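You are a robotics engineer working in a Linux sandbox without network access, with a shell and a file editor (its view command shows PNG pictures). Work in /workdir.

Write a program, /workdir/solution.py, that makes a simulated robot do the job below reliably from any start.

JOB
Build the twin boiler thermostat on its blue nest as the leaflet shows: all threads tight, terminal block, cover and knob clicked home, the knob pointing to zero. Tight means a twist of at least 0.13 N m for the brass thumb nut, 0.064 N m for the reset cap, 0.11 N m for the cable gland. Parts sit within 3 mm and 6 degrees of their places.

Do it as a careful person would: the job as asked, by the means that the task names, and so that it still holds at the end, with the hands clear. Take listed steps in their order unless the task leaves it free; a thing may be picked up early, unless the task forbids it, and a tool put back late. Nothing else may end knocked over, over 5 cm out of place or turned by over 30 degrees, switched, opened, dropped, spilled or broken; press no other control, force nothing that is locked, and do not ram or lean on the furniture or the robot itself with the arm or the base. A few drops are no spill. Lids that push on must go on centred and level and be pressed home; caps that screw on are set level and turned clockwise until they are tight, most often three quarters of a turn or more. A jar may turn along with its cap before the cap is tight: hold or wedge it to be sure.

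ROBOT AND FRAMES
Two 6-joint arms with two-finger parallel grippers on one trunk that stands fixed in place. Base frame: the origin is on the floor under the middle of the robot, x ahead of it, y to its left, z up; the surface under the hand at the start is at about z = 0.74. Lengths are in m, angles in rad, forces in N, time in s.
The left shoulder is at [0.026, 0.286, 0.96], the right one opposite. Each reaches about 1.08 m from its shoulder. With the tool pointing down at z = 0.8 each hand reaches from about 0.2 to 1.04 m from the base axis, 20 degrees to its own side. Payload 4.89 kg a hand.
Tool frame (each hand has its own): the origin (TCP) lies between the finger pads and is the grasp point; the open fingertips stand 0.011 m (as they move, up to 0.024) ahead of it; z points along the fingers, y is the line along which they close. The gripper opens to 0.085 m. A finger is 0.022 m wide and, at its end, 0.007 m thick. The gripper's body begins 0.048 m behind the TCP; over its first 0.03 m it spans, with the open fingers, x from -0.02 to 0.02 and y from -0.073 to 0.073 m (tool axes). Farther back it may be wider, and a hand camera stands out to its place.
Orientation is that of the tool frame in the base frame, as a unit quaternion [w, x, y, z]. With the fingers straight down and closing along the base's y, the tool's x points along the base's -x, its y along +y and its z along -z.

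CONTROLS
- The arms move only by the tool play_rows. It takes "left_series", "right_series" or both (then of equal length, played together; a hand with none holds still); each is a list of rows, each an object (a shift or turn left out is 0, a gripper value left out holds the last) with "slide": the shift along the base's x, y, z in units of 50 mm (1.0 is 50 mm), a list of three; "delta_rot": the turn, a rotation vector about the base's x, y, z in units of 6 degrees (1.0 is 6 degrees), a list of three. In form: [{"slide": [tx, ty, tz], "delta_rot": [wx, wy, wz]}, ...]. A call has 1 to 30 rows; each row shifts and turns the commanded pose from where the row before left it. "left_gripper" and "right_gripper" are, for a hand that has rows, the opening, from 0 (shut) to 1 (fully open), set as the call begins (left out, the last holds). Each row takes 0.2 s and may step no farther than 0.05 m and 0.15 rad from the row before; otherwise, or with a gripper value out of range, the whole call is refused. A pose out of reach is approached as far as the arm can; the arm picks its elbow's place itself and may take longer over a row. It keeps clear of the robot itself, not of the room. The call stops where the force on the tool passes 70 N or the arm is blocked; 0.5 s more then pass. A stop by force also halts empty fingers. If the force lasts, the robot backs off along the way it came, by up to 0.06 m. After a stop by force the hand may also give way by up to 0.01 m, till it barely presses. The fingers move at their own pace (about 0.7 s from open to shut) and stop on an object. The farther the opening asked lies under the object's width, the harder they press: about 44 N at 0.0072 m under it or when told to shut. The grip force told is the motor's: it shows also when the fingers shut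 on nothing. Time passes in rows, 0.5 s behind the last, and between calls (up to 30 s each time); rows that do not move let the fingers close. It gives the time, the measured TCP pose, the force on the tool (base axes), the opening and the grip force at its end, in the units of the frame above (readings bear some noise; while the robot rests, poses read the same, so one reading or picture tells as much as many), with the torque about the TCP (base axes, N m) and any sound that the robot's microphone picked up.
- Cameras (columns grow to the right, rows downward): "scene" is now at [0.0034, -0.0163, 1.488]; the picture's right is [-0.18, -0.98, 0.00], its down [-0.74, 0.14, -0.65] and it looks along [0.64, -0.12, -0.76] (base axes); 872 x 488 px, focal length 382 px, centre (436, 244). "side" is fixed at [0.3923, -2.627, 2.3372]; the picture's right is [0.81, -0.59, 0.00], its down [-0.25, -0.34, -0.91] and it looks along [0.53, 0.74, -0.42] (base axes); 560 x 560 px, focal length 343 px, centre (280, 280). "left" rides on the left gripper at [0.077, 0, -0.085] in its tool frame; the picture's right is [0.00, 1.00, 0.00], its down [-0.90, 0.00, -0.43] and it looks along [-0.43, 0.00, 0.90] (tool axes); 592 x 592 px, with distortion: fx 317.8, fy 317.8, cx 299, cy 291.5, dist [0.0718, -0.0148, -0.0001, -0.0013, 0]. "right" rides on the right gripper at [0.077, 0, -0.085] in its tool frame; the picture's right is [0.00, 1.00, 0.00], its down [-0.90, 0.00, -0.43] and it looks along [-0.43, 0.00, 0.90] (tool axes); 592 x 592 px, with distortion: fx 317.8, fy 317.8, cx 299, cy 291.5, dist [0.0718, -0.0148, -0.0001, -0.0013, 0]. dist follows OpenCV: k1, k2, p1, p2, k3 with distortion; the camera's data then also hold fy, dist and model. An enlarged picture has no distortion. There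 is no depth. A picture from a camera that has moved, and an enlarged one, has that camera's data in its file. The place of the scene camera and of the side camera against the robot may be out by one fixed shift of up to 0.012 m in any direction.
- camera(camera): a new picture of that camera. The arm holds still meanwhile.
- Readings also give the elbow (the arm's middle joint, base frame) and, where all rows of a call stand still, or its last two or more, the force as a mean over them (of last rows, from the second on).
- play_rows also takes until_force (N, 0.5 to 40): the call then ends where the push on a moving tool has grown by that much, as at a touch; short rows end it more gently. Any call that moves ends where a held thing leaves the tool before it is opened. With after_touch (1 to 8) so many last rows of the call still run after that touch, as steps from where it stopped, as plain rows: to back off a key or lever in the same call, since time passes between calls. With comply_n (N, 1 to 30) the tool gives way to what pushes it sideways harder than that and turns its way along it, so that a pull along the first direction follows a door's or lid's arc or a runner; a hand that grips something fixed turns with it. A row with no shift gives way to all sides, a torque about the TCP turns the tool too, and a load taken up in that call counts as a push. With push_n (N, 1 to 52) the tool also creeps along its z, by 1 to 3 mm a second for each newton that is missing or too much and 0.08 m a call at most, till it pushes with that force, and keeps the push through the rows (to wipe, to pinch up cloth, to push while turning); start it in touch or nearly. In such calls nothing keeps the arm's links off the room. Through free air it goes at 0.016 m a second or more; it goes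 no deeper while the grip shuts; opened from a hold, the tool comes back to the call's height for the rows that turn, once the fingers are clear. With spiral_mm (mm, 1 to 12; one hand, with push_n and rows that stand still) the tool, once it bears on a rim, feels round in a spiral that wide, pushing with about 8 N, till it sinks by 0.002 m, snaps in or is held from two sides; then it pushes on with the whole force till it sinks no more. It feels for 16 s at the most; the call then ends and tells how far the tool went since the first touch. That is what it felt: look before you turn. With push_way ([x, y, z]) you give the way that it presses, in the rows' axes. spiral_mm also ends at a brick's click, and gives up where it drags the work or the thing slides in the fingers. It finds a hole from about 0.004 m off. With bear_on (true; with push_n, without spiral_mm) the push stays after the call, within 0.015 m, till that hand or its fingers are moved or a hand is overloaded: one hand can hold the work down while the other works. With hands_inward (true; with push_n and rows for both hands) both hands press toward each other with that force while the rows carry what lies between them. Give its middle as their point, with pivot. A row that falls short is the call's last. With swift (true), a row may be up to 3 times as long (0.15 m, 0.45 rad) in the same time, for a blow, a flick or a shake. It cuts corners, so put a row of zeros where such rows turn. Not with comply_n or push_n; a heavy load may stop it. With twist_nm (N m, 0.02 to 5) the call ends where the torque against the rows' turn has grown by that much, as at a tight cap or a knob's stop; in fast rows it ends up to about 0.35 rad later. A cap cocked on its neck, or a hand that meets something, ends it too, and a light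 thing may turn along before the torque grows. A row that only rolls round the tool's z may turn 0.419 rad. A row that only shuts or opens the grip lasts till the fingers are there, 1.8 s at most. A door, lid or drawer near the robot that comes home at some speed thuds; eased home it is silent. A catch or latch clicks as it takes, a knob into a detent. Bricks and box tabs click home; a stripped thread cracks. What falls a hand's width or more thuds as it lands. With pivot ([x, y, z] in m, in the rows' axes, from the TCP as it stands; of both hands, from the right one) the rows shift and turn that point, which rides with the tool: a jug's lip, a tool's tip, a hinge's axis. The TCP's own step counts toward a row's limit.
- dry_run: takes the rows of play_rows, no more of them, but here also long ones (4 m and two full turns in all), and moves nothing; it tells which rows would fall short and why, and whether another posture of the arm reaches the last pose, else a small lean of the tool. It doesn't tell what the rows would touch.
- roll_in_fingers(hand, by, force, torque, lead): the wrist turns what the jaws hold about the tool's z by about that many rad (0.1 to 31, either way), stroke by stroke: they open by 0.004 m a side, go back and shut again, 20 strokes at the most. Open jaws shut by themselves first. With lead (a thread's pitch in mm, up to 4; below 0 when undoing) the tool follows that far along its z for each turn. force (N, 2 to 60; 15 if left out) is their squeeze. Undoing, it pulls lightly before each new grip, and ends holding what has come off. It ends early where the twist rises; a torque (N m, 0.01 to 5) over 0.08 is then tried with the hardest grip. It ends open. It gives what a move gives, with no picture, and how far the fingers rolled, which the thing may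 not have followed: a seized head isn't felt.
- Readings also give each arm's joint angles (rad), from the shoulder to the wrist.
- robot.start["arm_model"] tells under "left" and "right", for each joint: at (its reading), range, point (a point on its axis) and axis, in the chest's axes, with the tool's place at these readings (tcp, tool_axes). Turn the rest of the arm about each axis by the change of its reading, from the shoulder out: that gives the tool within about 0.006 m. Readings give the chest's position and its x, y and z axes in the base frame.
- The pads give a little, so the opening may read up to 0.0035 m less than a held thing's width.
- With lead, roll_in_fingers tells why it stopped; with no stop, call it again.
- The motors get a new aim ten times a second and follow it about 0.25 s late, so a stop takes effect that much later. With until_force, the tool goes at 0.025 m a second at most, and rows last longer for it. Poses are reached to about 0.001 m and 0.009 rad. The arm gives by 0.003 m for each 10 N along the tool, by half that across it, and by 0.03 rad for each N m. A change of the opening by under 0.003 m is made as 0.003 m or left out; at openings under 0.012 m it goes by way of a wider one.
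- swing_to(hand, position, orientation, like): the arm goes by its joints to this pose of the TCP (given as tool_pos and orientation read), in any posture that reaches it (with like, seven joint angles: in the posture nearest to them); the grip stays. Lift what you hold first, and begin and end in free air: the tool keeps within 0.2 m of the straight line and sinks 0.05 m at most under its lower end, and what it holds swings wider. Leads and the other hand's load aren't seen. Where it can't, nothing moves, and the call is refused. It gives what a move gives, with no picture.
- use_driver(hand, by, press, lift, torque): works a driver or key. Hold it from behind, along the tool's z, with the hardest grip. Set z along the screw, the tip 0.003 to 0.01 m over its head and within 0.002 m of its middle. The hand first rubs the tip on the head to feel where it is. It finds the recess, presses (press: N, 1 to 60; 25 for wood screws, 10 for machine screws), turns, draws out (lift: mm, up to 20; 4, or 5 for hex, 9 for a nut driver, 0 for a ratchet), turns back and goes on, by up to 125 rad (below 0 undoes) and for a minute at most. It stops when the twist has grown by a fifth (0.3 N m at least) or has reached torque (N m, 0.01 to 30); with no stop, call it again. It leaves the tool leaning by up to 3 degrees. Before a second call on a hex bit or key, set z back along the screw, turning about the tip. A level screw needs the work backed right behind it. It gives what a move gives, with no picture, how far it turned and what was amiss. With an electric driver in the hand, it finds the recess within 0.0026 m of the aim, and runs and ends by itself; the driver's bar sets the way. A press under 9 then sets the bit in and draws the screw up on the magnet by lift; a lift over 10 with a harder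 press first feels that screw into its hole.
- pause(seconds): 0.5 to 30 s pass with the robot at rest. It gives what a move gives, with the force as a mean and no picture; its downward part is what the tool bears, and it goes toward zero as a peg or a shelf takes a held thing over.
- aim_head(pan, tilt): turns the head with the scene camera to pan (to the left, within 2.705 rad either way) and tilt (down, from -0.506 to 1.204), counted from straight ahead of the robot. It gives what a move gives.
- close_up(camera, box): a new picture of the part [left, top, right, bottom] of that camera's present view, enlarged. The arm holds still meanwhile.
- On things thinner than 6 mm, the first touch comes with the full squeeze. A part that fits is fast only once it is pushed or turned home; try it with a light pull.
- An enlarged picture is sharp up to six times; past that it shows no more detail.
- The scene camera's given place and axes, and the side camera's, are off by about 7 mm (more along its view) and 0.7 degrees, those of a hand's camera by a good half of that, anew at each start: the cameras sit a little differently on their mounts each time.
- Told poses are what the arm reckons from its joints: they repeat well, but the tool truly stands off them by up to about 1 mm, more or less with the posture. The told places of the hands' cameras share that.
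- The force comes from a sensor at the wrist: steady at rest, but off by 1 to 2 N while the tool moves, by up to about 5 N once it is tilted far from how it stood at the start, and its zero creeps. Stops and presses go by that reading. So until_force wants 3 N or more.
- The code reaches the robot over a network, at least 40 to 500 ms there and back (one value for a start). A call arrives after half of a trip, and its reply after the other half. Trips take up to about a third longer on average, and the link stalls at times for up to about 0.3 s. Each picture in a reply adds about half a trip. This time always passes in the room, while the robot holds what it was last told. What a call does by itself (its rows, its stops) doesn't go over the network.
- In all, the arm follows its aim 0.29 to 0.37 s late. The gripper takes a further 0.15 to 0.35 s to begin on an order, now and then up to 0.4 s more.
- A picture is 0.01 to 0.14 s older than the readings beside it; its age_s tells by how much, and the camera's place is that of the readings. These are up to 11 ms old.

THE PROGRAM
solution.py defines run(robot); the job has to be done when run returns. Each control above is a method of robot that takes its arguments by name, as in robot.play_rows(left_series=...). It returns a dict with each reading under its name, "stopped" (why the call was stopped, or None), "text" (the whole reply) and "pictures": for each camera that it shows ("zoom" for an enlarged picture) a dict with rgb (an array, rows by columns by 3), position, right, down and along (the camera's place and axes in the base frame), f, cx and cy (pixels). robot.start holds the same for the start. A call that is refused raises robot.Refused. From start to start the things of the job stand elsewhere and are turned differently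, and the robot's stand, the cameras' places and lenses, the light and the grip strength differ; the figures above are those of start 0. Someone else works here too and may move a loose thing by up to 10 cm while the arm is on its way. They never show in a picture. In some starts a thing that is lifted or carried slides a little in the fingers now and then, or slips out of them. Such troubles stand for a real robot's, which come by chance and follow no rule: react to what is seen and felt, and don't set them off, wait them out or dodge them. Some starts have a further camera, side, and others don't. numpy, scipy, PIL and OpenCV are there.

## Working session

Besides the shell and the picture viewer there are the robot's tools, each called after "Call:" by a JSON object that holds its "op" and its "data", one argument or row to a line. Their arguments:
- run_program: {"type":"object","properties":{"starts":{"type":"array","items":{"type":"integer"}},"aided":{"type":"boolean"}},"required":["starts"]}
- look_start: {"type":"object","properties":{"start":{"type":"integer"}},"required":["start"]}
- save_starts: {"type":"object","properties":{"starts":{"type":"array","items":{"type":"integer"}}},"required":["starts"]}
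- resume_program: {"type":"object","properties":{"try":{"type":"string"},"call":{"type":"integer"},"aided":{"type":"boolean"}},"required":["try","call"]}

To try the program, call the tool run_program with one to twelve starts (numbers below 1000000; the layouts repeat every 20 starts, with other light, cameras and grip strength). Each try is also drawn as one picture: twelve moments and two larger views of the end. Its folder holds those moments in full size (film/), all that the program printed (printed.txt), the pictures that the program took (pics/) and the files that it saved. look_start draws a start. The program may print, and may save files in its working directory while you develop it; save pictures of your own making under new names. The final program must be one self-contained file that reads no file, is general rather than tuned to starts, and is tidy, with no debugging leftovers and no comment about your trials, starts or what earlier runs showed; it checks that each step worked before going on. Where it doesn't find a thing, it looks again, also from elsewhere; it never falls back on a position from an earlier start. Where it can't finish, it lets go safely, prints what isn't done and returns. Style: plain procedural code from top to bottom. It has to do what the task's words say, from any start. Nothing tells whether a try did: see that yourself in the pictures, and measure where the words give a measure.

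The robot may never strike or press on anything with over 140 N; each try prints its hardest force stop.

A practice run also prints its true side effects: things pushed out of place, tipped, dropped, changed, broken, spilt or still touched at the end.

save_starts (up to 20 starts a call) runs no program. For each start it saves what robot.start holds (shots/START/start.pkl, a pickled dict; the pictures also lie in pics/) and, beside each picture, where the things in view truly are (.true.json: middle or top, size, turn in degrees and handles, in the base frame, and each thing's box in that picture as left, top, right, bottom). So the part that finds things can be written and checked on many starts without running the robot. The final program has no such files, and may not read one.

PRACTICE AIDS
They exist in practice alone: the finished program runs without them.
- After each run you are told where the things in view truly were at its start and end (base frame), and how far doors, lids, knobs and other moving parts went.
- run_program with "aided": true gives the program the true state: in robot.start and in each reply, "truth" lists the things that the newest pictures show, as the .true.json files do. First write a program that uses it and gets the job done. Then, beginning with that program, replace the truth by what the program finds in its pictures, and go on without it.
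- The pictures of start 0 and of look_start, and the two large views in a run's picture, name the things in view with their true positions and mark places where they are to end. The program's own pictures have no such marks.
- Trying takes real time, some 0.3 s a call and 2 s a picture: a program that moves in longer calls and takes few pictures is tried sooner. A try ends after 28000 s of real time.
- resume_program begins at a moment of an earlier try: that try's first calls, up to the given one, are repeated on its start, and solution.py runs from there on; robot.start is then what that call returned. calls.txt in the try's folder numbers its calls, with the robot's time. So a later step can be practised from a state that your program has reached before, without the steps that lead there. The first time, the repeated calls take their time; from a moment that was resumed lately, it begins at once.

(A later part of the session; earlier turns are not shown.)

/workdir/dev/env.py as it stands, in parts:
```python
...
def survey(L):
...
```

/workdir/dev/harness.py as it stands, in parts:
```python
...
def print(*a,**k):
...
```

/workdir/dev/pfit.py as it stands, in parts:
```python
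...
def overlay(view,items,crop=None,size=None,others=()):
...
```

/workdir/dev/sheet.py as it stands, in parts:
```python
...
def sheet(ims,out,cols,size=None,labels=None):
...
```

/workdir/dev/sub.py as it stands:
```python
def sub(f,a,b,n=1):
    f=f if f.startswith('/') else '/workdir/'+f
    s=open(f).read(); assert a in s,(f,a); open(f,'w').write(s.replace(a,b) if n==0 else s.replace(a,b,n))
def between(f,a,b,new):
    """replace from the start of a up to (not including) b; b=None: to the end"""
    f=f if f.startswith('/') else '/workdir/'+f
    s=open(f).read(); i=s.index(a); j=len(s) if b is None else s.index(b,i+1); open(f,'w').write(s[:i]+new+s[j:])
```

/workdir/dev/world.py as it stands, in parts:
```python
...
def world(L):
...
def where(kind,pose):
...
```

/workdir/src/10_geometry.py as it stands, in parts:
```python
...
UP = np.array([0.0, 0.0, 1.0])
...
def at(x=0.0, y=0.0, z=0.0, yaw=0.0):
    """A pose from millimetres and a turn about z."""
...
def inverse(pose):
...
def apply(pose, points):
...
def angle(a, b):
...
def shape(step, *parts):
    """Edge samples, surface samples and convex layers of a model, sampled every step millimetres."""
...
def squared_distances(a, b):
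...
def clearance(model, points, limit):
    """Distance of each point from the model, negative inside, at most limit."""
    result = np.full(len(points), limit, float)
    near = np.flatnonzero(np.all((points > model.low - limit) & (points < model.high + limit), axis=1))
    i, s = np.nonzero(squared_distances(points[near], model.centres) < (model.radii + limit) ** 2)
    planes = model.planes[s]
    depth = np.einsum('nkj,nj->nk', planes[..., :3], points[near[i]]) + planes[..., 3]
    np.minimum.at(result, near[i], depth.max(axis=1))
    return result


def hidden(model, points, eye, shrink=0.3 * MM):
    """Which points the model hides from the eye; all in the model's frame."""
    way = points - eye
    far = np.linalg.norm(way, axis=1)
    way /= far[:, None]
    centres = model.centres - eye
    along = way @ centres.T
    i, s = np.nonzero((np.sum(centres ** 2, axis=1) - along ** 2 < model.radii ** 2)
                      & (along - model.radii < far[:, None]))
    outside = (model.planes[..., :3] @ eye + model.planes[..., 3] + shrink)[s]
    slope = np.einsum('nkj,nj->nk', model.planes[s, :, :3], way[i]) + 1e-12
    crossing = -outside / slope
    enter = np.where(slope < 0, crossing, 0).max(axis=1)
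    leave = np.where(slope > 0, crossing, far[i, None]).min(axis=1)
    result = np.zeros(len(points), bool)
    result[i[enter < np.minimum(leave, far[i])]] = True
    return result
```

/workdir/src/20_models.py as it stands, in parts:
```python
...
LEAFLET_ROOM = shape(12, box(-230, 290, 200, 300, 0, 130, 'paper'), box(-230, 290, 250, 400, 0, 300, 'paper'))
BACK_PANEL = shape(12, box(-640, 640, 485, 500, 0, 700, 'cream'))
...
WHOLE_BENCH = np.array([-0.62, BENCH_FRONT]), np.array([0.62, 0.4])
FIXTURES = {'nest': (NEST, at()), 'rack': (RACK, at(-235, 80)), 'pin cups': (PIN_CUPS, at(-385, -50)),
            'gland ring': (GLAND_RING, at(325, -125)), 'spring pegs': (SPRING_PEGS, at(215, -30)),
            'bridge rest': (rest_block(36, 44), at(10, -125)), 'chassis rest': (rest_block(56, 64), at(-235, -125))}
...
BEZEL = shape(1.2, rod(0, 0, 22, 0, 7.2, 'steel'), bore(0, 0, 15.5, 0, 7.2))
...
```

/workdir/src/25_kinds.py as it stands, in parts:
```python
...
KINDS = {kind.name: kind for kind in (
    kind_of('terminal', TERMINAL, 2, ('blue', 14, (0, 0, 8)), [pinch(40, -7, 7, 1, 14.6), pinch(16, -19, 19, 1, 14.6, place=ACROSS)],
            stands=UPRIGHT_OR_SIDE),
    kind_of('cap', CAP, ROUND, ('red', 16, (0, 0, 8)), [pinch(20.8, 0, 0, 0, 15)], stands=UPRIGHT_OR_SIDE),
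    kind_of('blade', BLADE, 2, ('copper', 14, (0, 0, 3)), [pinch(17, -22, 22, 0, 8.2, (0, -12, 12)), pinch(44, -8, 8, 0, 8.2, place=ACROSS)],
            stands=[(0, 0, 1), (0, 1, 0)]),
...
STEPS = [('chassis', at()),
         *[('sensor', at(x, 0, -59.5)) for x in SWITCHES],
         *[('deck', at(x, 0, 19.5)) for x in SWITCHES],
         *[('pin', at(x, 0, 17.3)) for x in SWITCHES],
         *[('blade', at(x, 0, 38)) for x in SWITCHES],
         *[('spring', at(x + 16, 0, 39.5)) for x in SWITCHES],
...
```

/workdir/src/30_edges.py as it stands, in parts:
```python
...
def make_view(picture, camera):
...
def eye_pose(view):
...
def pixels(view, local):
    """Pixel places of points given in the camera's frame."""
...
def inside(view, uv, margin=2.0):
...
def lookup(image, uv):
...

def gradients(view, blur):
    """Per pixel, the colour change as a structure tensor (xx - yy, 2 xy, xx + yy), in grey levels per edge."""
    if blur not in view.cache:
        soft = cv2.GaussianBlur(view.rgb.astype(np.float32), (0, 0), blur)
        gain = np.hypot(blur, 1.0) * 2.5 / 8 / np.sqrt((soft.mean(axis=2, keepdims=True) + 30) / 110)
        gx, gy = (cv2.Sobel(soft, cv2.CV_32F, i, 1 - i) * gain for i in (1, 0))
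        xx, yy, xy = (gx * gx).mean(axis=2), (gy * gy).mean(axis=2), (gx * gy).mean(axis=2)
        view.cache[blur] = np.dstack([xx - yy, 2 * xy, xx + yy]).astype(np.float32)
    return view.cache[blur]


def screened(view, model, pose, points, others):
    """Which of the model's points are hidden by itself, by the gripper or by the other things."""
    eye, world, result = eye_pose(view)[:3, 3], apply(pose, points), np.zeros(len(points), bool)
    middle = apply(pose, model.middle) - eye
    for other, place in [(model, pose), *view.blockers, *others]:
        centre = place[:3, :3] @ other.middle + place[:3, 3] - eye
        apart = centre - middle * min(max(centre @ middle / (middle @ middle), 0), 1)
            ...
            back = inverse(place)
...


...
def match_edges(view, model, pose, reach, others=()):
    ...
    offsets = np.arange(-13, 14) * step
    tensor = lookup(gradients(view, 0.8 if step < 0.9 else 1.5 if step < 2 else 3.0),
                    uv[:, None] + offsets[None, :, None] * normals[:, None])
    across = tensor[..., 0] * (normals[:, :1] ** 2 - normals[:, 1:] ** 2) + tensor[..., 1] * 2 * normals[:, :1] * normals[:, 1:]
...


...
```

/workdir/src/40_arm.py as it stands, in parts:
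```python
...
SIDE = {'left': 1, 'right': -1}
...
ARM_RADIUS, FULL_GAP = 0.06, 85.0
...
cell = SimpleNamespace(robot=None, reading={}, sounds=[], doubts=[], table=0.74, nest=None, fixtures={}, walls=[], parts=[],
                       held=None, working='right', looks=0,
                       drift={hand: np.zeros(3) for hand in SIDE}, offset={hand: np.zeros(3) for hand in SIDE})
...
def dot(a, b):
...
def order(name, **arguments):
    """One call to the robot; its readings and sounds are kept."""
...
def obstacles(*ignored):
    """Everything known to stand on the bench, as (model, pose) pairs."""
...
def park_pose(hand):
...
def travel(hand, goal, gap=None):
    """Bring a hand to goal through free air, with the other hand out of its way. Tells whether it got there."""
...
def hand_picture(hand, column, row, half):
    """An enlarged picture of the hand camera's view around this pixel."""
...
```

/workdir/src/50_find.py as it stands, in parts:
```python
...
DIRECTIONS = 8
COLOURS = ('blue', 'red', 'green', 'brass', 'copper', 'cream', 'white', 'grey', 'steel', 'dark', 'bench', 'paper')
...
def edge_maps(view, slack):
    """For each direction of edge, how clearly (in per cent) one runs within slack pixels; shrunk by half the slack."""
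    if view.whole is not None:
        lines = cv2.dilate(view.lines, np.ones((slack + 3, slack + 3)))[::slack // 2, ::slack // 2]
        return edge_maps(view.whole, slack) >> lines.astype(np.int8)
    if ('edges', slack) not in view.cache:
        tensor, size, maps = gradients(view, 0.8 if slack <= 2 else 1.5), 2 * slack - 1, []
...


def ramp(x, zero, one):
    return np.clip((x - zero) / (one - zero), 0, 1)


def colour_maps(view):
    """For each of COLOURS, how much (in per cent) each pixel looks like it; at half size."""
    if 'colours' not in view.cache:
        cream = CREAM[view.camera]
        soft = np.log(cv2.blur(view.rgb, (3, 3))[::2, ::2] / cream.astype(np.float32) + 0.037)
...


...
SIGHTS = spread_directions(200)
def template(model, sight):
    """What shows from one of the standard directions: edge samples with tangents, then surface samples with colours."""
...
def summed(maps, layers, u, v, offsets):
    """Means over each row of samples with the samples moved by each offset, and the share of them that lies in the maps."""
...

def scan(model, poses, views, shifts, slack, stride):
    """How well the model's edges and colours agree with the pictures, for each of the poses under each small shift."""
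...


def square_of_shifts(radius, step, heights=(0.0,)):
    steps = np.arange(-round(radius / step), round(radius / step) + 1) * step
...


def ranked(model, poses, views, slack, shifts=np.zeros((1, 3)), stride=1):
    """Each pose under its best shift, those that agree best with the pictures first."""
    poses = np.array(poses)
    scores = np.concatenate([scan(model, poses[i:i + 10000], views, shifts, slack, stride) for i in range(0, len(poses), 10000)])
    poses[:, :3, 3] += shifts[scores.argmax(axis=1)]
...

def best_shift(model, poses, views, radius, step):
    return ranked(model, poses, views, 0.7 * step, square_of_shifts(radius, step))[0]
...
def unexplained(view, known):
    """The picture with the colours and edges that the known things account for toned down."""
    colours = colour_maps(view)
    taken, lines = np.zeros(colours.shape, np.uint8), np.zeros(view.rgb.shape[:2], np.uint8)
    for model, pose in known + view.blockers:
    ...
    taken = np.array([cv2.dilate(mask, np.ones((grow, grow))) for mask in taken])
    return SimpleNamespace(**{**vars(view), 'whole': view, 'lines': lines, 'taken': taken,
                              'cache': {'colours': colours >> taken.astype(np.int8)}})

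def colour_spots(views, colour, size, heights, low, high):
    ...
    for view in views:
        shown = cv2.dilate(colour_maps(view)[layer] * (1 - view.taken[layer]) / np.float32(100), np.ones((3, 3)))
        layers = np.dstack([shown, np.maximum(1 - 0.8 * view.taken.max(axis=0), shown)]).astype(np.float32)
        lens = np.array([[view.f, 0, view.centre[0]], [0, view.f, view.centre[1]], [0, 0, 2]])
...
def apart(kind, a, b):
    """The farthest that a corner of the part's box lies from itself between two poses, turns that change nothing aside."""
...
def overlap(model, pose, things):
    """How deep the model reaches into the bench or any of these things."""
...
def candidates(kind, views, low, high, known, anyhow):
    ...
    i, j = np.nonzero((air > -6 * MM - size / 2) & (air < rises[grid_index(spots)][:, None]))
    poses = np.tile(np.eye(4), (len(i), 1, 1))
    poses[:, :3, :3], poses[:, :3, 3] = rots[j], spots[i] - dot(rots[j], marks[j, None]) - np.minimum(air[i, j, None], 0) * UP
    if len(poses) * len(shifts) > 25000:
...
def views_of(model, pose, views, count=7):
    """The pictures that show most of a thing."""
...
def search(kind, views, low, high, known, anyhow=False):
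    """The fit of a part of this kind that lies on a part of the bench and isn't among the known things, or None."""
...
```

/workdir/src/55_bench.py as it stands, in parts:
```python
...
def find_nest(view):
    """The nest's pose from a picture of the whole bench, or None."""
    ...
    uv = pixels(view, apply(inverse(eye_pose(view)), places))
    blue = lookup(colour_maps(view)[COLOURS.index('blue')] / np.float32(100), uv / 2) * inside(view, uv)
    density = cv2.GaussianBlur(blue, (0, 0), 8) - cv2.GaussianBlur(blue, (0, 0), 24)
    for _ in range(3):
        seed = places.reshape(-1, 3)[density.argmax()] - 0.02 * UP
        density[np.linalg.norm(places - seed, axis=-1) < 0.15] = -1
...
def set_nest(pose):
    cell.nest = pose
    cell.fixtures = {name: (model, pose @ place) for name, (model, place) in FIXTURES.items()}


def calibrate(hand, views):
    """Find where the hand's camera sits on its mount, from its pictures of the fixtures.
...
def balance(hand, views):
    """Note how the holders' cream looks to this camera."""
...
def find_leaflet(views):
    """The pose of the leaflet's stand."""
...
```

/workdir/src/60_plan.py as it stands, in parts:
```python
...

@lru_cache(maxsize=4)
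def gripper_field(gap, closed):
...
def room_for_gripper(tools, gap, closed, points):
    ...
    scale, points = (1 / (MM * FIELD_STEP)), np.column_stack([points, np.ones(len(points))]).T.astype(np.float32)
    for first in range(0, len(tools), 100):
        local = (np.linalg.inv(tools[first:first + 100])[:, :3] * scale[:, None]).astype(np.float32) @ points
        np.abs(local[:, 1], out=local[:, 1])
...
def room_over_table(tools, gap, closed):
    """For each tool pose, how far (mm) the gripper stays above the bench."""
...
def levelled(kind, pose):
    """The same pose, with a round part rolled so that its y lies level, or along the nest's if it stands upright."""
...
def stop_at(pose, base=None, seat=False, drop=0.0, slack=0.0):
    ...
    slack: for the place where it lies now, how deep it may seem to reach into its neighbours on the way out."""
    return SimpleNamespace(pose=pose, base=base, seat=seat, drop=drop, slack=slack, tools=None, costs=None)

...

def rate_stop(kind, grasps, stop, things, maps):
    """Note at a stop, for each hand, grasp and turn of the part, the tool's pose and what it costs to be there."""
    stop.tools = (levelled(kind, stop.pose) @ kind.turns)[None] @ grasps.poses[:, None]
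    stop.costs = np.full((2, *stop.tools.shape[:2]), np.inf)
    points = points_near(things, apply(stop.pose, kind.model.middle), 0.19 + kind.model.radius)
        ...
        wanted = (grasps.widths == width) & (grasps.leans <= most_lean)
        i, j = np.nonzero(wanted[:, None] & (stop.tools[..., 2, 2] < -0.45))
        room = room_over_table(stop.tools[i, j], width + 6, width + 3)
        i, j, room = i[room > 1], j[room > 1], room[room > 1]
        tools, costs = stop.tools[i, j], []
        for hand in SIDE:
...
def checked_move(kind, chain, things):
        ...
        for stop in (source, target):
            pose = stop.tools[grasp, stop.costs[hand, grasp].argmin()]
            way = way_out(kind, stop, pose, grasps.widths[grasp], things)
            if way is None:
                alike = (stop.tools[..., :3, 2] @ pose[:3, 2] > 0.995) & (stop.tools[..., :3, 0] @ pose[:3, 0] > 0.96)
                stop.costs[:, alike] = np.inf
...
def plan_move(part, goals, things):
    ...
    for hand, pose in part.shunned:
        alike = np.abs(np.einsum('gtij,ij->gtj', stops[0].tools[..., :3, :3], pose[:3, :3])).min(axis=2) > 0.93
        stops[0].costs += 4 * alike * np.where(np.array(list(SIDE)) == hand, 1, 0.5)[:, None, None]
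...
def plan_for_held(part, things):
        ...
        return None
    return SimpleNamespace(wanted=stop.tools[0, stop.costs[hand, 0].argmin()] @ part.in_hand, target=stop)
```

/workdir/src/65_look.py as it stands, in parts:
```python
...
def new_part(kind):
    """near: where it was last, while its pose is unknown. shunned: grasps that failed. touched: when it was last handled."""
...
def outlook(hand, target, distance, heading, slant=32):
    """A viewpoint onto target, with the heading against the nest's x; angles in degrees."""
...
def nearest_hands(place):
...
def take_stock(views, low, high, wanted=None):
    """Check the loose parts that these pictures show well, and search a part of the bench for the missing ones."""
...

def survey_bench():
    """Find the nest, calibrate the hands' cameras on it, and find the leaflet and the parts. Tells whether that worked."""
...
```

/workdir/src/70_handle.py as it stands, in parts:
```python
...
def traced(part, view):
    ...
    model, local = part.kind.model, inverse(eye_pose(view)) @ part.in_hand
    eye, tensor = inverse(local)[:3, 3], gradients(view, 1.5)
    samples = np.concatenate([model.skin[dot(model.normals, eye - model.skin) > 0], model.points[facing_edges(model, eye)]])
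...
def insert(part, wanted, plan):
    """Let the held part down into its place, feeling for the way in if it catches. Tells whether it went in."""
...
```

```bash
cd /workdir; export OMP_NUM_THREADS=1 OPENBLAS_NUM_THREADS=1
python3 - <<'E'
import sys; sys.path.insert(0,'dev')
from sub import *
f='src/30_edges.py'
between(f,"def gradients(","def screened",'''def gradients(rgb, blur):
    """Per pixel, the colour change as a structure tensor (xx - yy, 2 xy, xx + yy), in grey levels per edge."""
    soft, mean = cv2.GaussianBlur(rgb.astype(np.float32), (0, 0), blur), np.full(3, 1 / 3, np.float32)
    gain = float(np.hypot(blur, 1.0) * 2.5 / 8) ** 2 * 110 / (soft @ mean + 30)
    gx, gy = (cv2.Sobel(soft, cv2.CV_32F, i, 1 - i) for i in (1, 0))
    xx, yy, xy = (a * b @ mean * gain for a, b in ((gx, gx), (gy, gy), (gx, gy)))
    return cv2.merge([xx - yy, 2 * xy, xx + yy])


def gradients_at(view, blur, uv):
    """The gradients at these pixel places, worked out on the piece of the picture that holds them."""
    left, top = np.maximum(uv.min(axis=(0, 1)) - 3 * blur - 2, 0).astype(int)
    right, bottom = (uv.max(axis=(0, 1)) + 3 * blur + 4).astype(int)
    return lookup(gradients(view.rgb[top:bottom, left:right], blur), uv - (left, top))


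''')
sub(f,'''    tensor = lookup(gradients(view, 0.8 if step < 0.9 else 1.5 if step < 2 else 3.0),
                    uv[:, None] + offsets[None, :, None] * normals[:, None])''','''    tensor = gradients_at(view, 0.8 if step < 0.9 else 1.5 if step < 2 else 3.0, uv[:, None] + offsets[None, :, None] * normals[:, None])''')
sub('src/70_handle.py',"gradients(view, 1.5)","gradients(view.rgb, 1.5)")
f='src/50_find.py'
between(f,"    if ('edges', slack) not in view.cache:","def ramp",'''    if slack in view.cache:
        return view.cache[slack]
    tensor, size, maps = gradients(view.rgb, 0.8 if slack <= 2 else 1.5), 2 * slack - 1, []
    for a in 2 * np.pi * np.arange(DIRECTIONS) / DIRECTIONS:
        power = np.maximum(tensor @ np.float32([1.8 * np.cos(a), 1.8 * np.sin(a), -0.8]), 0)
        clear = cv2.dilate(power / (power + 15 ** 2), np.ones((size, size)))[::slack // 2, ::slack // 2]
        maps.append((100 * cv2.blur(clear, (3, 3)) - 50 * cv2.blur(clear, (15, 15))).astype(np.int8))
    return view.cache.setdefault(slack, np.array(maps)) if slack > 2 else np.array(maps)


def taken_maps(view):
    """For each of COLOURS, the pixels in which a known thing accounts for it; at half size."""
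    return np.unpackbits(view.taken, axis=0, count=len(COLOURS)).view(np.int8)


''')
sub(f,'''    if 'colours' not in view.cache:
        cream''','''    if view.whole is not None:
        return colour_maps(view.whole) >> taken_maps(view)
    if 'colours' not in view.cache:
        cream''')
between(f,"def scan(","def square_of_shifts",'''def scan(model, poses, view, shrink, maps, offsets, stride):
    """How well the model's edges, and its colours, agree with a picture's maps, for each pose under each offset."""
    local, n = (inverse(eye_pose(view)) @ poses).astype(np.float32), 120 // stride
    rots = local[:, :3, :3]
    middles = rots @ model.middle + local[:, :3, 3]
    sights, which = np.unique(np.argmin((middles[:, None] @ rots)[:, 0] @ SIGHTS.T, axis=1), return_inverse=True)
    samples = np.array([template(model, sight)[:, ::stride] for sight in sights])[which]
    points, tangents = rots @ samples[:, :3] + local[:, :3, 3:], rots @ samples[:, 3:, :n]
    x, y = points[:, 0] / points[:, 2], points[:, 1] / points[:, 2]
    across = np.arctan2(x[:, :n] * tangents[:, 2] - tangents[:, 0], tangents[:, 1] - y[:, :n] * tangents[:, 2])
    u, v = x * float(view.f) + float(view.centre[0]), y * float(view.f) + float(view.centre[1])
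    bins = np.round(across / np.pi * DIRECTIONS).astype(int) % DIRECTIONS
    return (summed(maps[0], bins, u[:, :n] / shrink, v[:, :n] / shrink, offsets / shrink),
            summed(maps[1], samples[:, 3, n:].astype(int), u[:, n:] / 2, v[:, n:] / 2, offsets / 2))


''')
between(f,"    poses = np.array(poses)\n    scores","def best_shift",'''    poses = np.asarray(poses)
    sums, counts = np.zeros((2, len(poses), len(shifts)), np.float32), np.zeros((2, len(poses), 1), np.float32)
    for view in views:
        middles = apply(inverse(eye_pose(view)), poses[:, :3, :3] @ model.middle + poses[:, :3, 3])
        near = np.flatnonzero(inside(view, pixels(view, middles), -0.5 * model.radius * view.f / 0.4) & (middles[:, 2] > 0.05))
        if not len(near):
            continue
        middle = middles[near].mean(axis=0)
        offsets = pixels(view, middle + shifts @ eye_pose(view)[:3, :3]) - pixels(view, middle)
        shrink = 2 ** int(np.clip(np.round(np.log2(slack * view.f / middle[2])), 1, 5) - 1)
        maps = edge_maps(view, 2 * shrink), colour_maps(view)
        for some in np.array_split(near, len(near) // 1000 + 1):
            for i, (means, shares) in enumerate(scan(model, poses[some], view, shrink, maps, offsets, stride)):
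                sums[i, some] += means
                counts[i, some] += shares
    scores = sums[0] / (counts[0] + 0.3) + 0.6 * sums[1] / (counts[1] + 0.3)
    best = np.argsort(-scores.max(axis=1))[:25000]
    poses = poses[best].astype(float)
    poses[:, :3, 3] += shifts[scores[best].argmax(axis=1)]
    return poses


''')
sub(f,'''    return SimpleNamespace(**{**vars(view), 'whole': view, 'lines': lines, 'taken': taken,
                              'cache': {'colours': colours >> taken.astype(np.int8)}})''','''    return SimpleNamespace(**{**vars(view), 'whole': view, 'lines': lines, 'taken': np.packbits(taken, axis=0)})''')
sub(f,'''    colours = colour_maps(view)
    taken, lines = np.zeros(colours.shape, np.uint8), np.zeros''','''    taken, lines = np.zeros(colour_maps(view).shape, np.uint8), np.zeros''')
sub(f,'''        shown = cv2.dilate(colour_maps(view)[layer] * (1 - view.taken[layer]) / np.float32(100), np.ones((3, 3)))
        layers = np.dstack([shown, np.maximum(1 - 0.8 * view.taken.max(axis=0), shown)])''','''        taken = taken_maps(view)
        shown = cv2.dilate(colour_maps(view.whole)[layer] * (1 - taken[layer]) / np.float32(100), np.ones((3, 3)))
        layers = np.dstack([shown, np.maximum(1 - 0.8 * taken.max(axis=0), shown)])''')
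sub(f,'''    poses = np.tile(np.eye(4), (len(i), 1, 1))
    poses[:, :3, :3], poses[:, :3, 3] = rots[j], spots[i] - dot(rots[j], marks[j, None]) - np.minimum(air[i, j, None], 0) * UP''','''    poses = np.tile(np.eye(4, dtype=np.float32), (len(i), 1, 1))
    poses[:, :3, :3] = rots.astype(np.float32)[j]
    poses[:, :3, 3] = spots[i] - dot(rots, marks[:, None])[j] - np.minimum(air[i, j, None], 0) * UP''')
f='src/10_geometry.py'
between(f,"    i, s = np.nonzero(squared_distances(points[near]","def hidden",'''    for some in np.array_split(near, len(near) // 2000 + 1):
        i, s = np.nonzero(squared_distances(points[some], model.centres) < (model.radii + limit) ** 2)
        planes = model.planes[s]
        depth = np.einsum('nkj,nj->nk', planes[..., :3], points[some[i]]) + planes[..., 3]
        np.minimum.at(result, some[i], depth.max(axis=1))
    return result


''')
f='src/60_plan.py'
sub(f,"for first in range(0, len(tools), 100):","for first in range(0, len(tools), 20):"); sub(f,"first + 100","first + 20",0)
sub(f,"@lru_cache(maxsize=4)","@lru_cache(maxsize=3)")
sub(f,"slack=slack, tools=None, costs=None)","slack=slack, costs=None)")
sub(f,'''def rate_stop(kind, grasps, stop, things, maps):
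    """Note at a stop, for each hand, grasp and turn of the part, the tool's pose and what it costs to be there."""
    stop.tools = (levelled(kind, stop.pose) @ kind.turns)[None] @ grasps.poses[:, None]
    stop.costs = np.full((2, *stop.tools.shape[:2]), np.inf)''','''def tools_at(kind, grasps, stop):
    """The tool's poses at a stop, for each grasp and each turn of the part."""
    return (levelled(kind, stop.pose) @ kind.turns)[None] @ grasps.poses[:, None]


def rate_stop(kind, grasps, stop, things, maps):
    """Note at a stop, for each hand, grasp and turn of the part, what it costs to be there."""
    poses = tools_at(kind, grasps, stop)
    stop.costs = np.full((2, *poses.shape[:2]), np.inf, np.float32)''')
sub(f,"(stop.tools[..., 2, 2] < -0.45))","(poses[..., 2, 2] < -0.45))"); sub(f,"room_over_table(stop.tools[i, j]","room_over_table(poses[i, j]"); sub(f,"tools, costs = stop.tools[i, j], []","tools, costs = poses[i, j], []")
sub(f,"            pose = stop.tools[grasp, stop.costs[hand, grasp].argmin()]\n","            tools = tools_at(kind, grasps, stop)\n            pose = tools[grasp, stop.costs[hand, grasp].argmin()]\n")
sub(f,"(stop.tools[..., :3, 2] @ pose[:3, 2] > 0.995) & (stop.tools[..., :3, 0]","(tools[..., :3, 2] @ pose[:3, 2] > 0.995) & (tools[..., :3, 0]")
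sub(f,"stops[0].tools[..., :3, :3]","tools_at(kind, grasps, stops[0])[..., :3, :3]")
sub(f,"wanted=stop.tools[0, stop.costs[hand, 0].argmin()] @ part.in_hand","wanted=tools_at(part.kind, grasps, stop)[0, stop.costs[hand, 0].argmin()] @ part.in_hand")
f='src/65_look.py'
between(f,"def survey_bench():","    for _ in range(3):\n        views += bench",'''def sight_nest():
    """Find the nest roughly with the head's camera, then with a hand's. Gives the head's picture, or None."""
    for pan in (None, 0, 0.5, -0.5):
        if pan is not None:
            travel('left', park_pose('left'))
            order('aim_head', pan=pan, tilt=0.85)
            order('camera', camera='scene')
        scene = make_view(cell.reading['pictures']['scene'], 'scene')
        nest = find_nest(scene)
        if nest is None:
            continue
        set_nest(nest)
        for hand, heading in product(nearest_hands(nest[:3, 3]), (90, 45, 135)):
            pose = outlook(hand, nest[:3, 3], 0.45, heading)
            seen = find_nest(hand_picture(hand, 296, 200, 200)) if pose is not None and travel(hand, pose, FULL_GAP) else None
            if seen is not None and angle(seen[:3, 0], nest[:3, 0]) < 0.3:
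                set_nest(seen)
                return scene
    return None


def survey_bench():
    """Find the nest, calibrate the hands' cameras on it, and find the leaflet and the parts. Tells whether that worked."""
    scene, views = sight_nest(), []
    if scene is None:
        return False
''')
sub('src/55_bench.py',"for name, (model, place) in FIXTURES.items()}\n","for name, (model, place) in FIXTURES.items()}\n    cell.walls = [(LEAFLET_ROOM, pose), (BACK_PANEL, pose)]\n")
sub('src/55_bench.py',"* inside(view, uv)\n","* inside(view, uv) * (apply(inverse(eye_pose(view)), places)[..., 2] > 0.05)\n")
E
sed -n 1,22p src/55_bench.py
cat > /tmp/t5.py <<'E'
exec(open('/workdir/dev/world.py').read())
import resource
rss=lambda:resource.getrusage(0).ru_maxrss//1024
print('base',rss()); L=int(sys.argv[1]); d=survey(L); world(L); vs=d['vs']; old=[(p.kind.name,p.pose) for p in cell.parts]
for v in d['views']: v.png=None
print('views',rss()); t=time.time(); [calibrate(h,[v for v in vs if v.camera==h]) for h in SIDE]; print('cal',rss(),time.time()-t)
for h in SIDE: balance(h,[v for v in vs if v.camera==h])
t=time.time(); lf=find_leaflet(vs+d['views'][:1]); print('leaflet',rss(),time.time()-t,(lf-cell.walls[0][1])[:3,3])
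cell.parts=[new_part(kind) for kind in KINDS.values() for name, _ in STEPS if name == kind.name]
t=time.time(); take_stock(vs,*WHOLE_BENCH); print(len(vs),'views',time.time()-t,'s rss',rss(),flush=True)
print([(p.kind.name,None if p.pose is None else round(float(min(apart(p.kind,p.pose,q) for n,q in old if n==p.kind.name))*1000,1)) for p in cell.parts])
for p in cell.parts[10:14]:
    q=p.pose; p.pose=None; t=time.time(); f=search(p.kind,vs,*WHOLE_BENCH,obstacles(),True); p.pose=q
    print(p.kind.name,f and (round(apart(p.kind,f.pose,q)*1000,1),round(f.edges,2)),round(time.time()-t),'s rss',rss(),flush=True)
E
timeout 560 python3 /tmp/t5.py 4 > /tmp/a.txt 2>&1 & timeout 560 python3 /tmp/t5.py 9 > /tmp/b.txt 2>&1; wait; cat /tmp/a.txt /tmp/b.txt
```

```text
# ---------------------------------------------------------------- the bench and the cameras' true places


def find_nest(view):
    """The nest's pose from a picture of the whole bench, or None."""
    x, y = np.meshgrid(np.arange(0.2, 1.2, 0.004), np.arange(-0.9, 0.9, 0.004))
    places = np.stack([x, y, np.full_like(x, cell.table + 0.02)], axis=-1)
    uv = pixels(view, apply(inverse(eye_pose(view)), places))
    blue = lookup(colour_maps(view)[COLOURS.index('blue')] / np.float32(100), uv / 2) * inside(view, uv) * (apply(inverse(eye_pose(view)), places)[..., 2] > 0.05)
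    density = cv2.GaussianBlur(blue, (0, 0), 8) - cv2.GaussianBlur(blue, (0, 0), 24)
    for _ in range(3):
        seed = places.reshape(-1, 3)[density.argmax()] - 0.02 * UP
        density[np.linalg.norm(places - seed, axis=-1) < 0.15] = -1
        poses = [frame(turn(UP * yaw), seed) for yaw in np.radians(np.arange(-170, -10, 4))]
        pose = best_shift(NEST, poses, [view], 0.05, 0.005)
        pose, score = fit_pose(NEST, pose, [view], 8 * MM, [0.01, 0.01, 0.0001, 0.001, 0.001, 0.05])
        if score > 0.35:
            return pose
    return None

base 105
views 134
cal 178 2.041645050048828
leaflet 217 2.032815456390381 [0. 0. 0.]
28 views 36.88915753364563 s rss 247
[('terminal', 0.1), ('cap', 0.1), ('blade', 0.2), ('blade', 0.2), ('pin', 0.2), ('pin', 0.2), ('spring', 0.2), ('spring', 0.2), ('nut', 0.3), ('nut', 0.3), ('chassis', 0.2), ('bridge', 0.1), ('cover', 0.1), ('deck', 0.2), ('deck', 0.2), ('sensor', 1.5), ('sensor', 2.1), ('gland', 0.1), ('knob', 0.1), ('bezel', 0.1)]
chassis (np.float64(0.0), np.float64(0.52)) 10 s rss 349
bridge (np.float64(0.0), np.float64(0.54)) 8 s rss 349
cover (np.float64(0.0), np.float64(0.55)) 3 s rss 349
deck (np.float64(0.0), np.float64(0.78)) 1 s rss 349
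base 105
views 135
cal 177 3.2174646854400635
leaflet 217 3.3045787811279297 [ 0.002 -0.003 -0.   ]
28 views 36.32523059844971 s rss 247
[('terminal', 0.9), ('cap', 0.8), ('blade', 0.6), ('blade', 0.8), ('pin', 0.6), ('pin', 0.6), ('spring', 0.7), ('spring', 0.9), ('nut', 0.7), ('nut', 0.6), ('chassis', 0.8), ('bridge', 0.6), ('cover', 0.7), ('deck', 0.7), ('deck', 0.6), ('sensor', 1.5), ('sensor', 2.0), ('gland', 0.7), ('knob', 0.8), ('bezel', 549.3)]
chassis (np.float64(0.0), np.float64(0.51)) 10 s rss 349
bridge (np.float64(0.0), np.float64(0.55)) 8 s rss 349
cover (np.float64(0.1), np.float64(0.49)) 7 s rss 349
deck (np.float64(0.6), np.float64(0.65)) 2 s rss 349
```

```bash
cd /workdir; export OMP_NUM_THREADS=1 OPENBLAS_NUM_THREADS=1
python3 - <<'E'
import sys; sys.path.insert(0,'dev')
from sub import *
sub('src/55_bench.py','''    uv = pixels(view, apply(inverse(eye_pose(view)), places))
    blue = lookup(colour_maps(view)[COLOURS.index('blue')] / np.float32(100), uv / 2) * inside(view, uv) * (apply(inverse(eye_pose(view)), places)[..., 2] > 0.05)''','''    uv = pixels(view, apply(inverse(eye_pose(view)), places))
    blue = lookup(colour_maps(view)[COLOURS.index('blue')] / np.float32(100), np.clip(uv / 2, -1, 1000)) * inside(view, uv)''')
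sub('src/55_bench.py','from a picture of the whole bench','from one picture')
E
cat > /tmp/t6.py <<'E'
exec(open('/workdir/dev/world.py').read())
L=9; d=survey(L); world(L); vs=d['vs']
[calibrate(h,[v for v in vs if v.camera==h]) for h in SIDE]
for h in SIDE: balance(h,[v for v in vs if v.camera==h])
p=cell.parts[-1]; q=p.pose; p.pose=None; print(where(p.kind,q))
_j=judged; F=[]
def judged(*a):
    f=_j(*a); print(where(a[0],a[1]),where(a[0],f.pose),round(f.edges,2),round(f.colours,2),round(f.score,2),overlap(a[0].model,f.pose,obstacles())); F.append(f.pose); return f
f=search(p.kind,vs,*WHOLE_BENCH,obstacles()); print('old'); judged(p.kind,q,vs,obstacles(),.003)
sheet([overlay(v,[(BEZEL,x)],1.6,300,obstacles(),rad=8) for x in (q,f.pose) for v in views_of(BEZEL,x,vs)[:6]],'/workdir/view/s.jpg',6)
E
python3 /tmp/t6.py
```

```text
[168. 177.   3.] up[ 0.03 -0.04  1.  ] z[-0.04 -0.04  1.  ]
[169. 177.   7.] up[-0. -0.  1.] z[-0.  0.  1.] [168. 177.   4.] up[ 0.04 -0.04  1.  ] z[-0.04 -0.04  1.  ] 0.6 0.26 0.73 0.000979573858043592
[-149.  -99.    7.] up[-0. -0.  1.] z[-0.  0.  1.] [-149. -102.   10.] up[ 0.   -0.01  1.  ] z[-0.01 -0.    1.  ] 0.11 0.94 0.0 0.0019898072386785835
[-224. -144.    7.] up[-0. -0.  1.] z[-0.  0.  1.] [-224. -144.    7.] up[-0. -0.  1.] z[-0.  0.  1.] 0.0 0.0 0.0 0.0004249519182256689
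[-257. -165.    4.] up[-0. -0.  1.] z[-0.  0.  1.] [-253. -161.    1.] up[ 0.02 -0.01  1.  ] z[-0.01 -0.02  1.  ] 0.18 0.03 0.0 0.0028837428577979107
[168. 177.   4.] up[ 0.03 -0.04  1.  ] z[-0.04 -0.04  1.  ] [168. 177.   4.] up[ 0.03 -0.04  1.  ] z[-0.04 -0.04  1.  ] 0.6 0.26 0.73 0.0009294263197566766
old
[168. 177.   3.] up[ 0.03 -0.04  1.  ] z[-0.04 -0.04  1.  ] [168. 177.   4.] up[ 0.03 -0.04  1.  ] z[-0.04 -0.04  1.  ] 0.6 0.26 0.73 0.0009584439882946993
```

View /workdir/view/s.jpg

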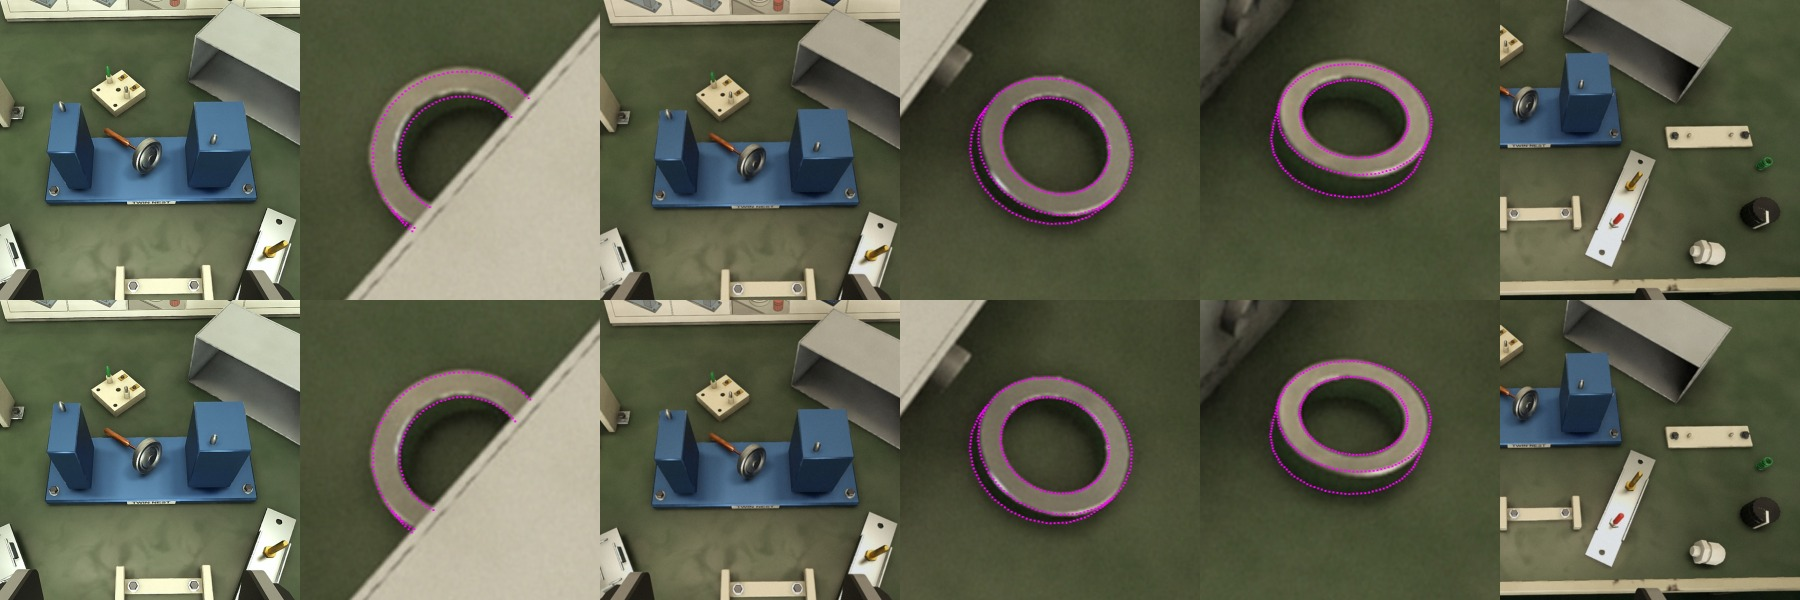

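```bash
cd /workdir; ls; wc -l src/*.py dev/*.py; free -m
```

```text
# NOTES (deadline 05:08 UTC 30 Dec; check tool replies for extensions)
Leaflet steps: 1 nest, 2 chassis, 3 2x bulb sensor, 4 2x deck, 5 2x push pin, 6 2x blade, 7 2x spring, 8 terminal block, 9 bridge,
10 2x thumb nut, 11 cover, 12 gland+reset cap+bezel, 13 knob.
Cream holders (bolted, empty, fixed relative to nest): sensor rack, chassis rest, bridge rest, pin holder, spring holder, gland holder.
Parts scattered; cover on its side, sensors lie (tilt 77), gland lies; chassis/bridge often tilted on things; parts may be under rack / between towers. Layout 12: bench turned ~40 deg.
shots/N: start pickles+truth (truth list capped at 16 things in view; 1 mm / 1 deg rounding). dev/topview.py -> view/top*.jpg
Machine: 2 cores, 3 GB, no compiler, no torch.
## Leaflet orientation (seen from robot, nest label at front): narrow tower left(+y), wide tower right. Chassis terminal end over wide tower, deck pins at back row.
Decks: brass contacts to front, green post at right (both). Terminal: side holes face right/outward. Bridge: brass spindle left, red pin right.
Cover: label front, bezel boss left, reset middle, gland right. Knob pointer -> left (to the '0').
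Program runs on this machine (cwd runs/NNN_startS), may import /workdir/dev while developing. close_up ~1 s real. dev/sheet.py RUN cols size ids -> view/s.jpg
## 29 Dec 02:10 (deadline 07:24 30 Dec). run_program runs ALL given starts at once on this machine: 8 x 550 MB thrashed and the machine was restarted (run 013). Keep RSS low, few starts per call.
dev/mockall.sh P seed layouts (kinematic mock), dev/noplan.py (why no plan), dev/world.py. Harness rewritten (wrap()), dev/build.sh none = full dev build, dev/surv.py = survey only.
__pycache__
dev
keep
pics
runs
shots
solution.py
src
start0
view
   217 src/10_geometry.py
    85 src/20_models.py
    82 src/25_kinds.py
   165 src/30_edges.py
   291 src/40_arm.py
   321 src/50_find.py
    86 src/55_bench.py
   270 src/60_plan.py
   179 src/65_look.py
   355 src/70_handle.py
    78 src/80_job.py
    37 dev/ba.py
     8 dev/cal.py
    10 dev/data.py
    25 dev/detect.py
    38 dev/env.py
    40 dev/exp1.py
   187 dev/harness.py
    82 dev/lib0.py
    18 dev/m1.py
    21 dev/m2.py
    79 dev/m3.py
     8 dev/m4.py
    19 dev/m5.py
    21 dev/main1.py
    79 dev/mock.py
     0 dev/none.py
    27 dev/noplan.py
    25 dev/ortho.py
     8 dev/ov.py
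    79 dev/pfit.py
    54 dev/pfit2.py
    26 dev/plan_test.py
    17 dev/sheet.py
     7 dev/sub.py
    11 dev/surv.py
    18 dev/topview.py
    15 dev/vw.py
    17 dev/why.py
     9 dev/world.py
  3114 total
               total        used        free      shared  buff/cache   available
Mem:            3984         335        3401          13         471        3649
Swap:              0           0           0
```

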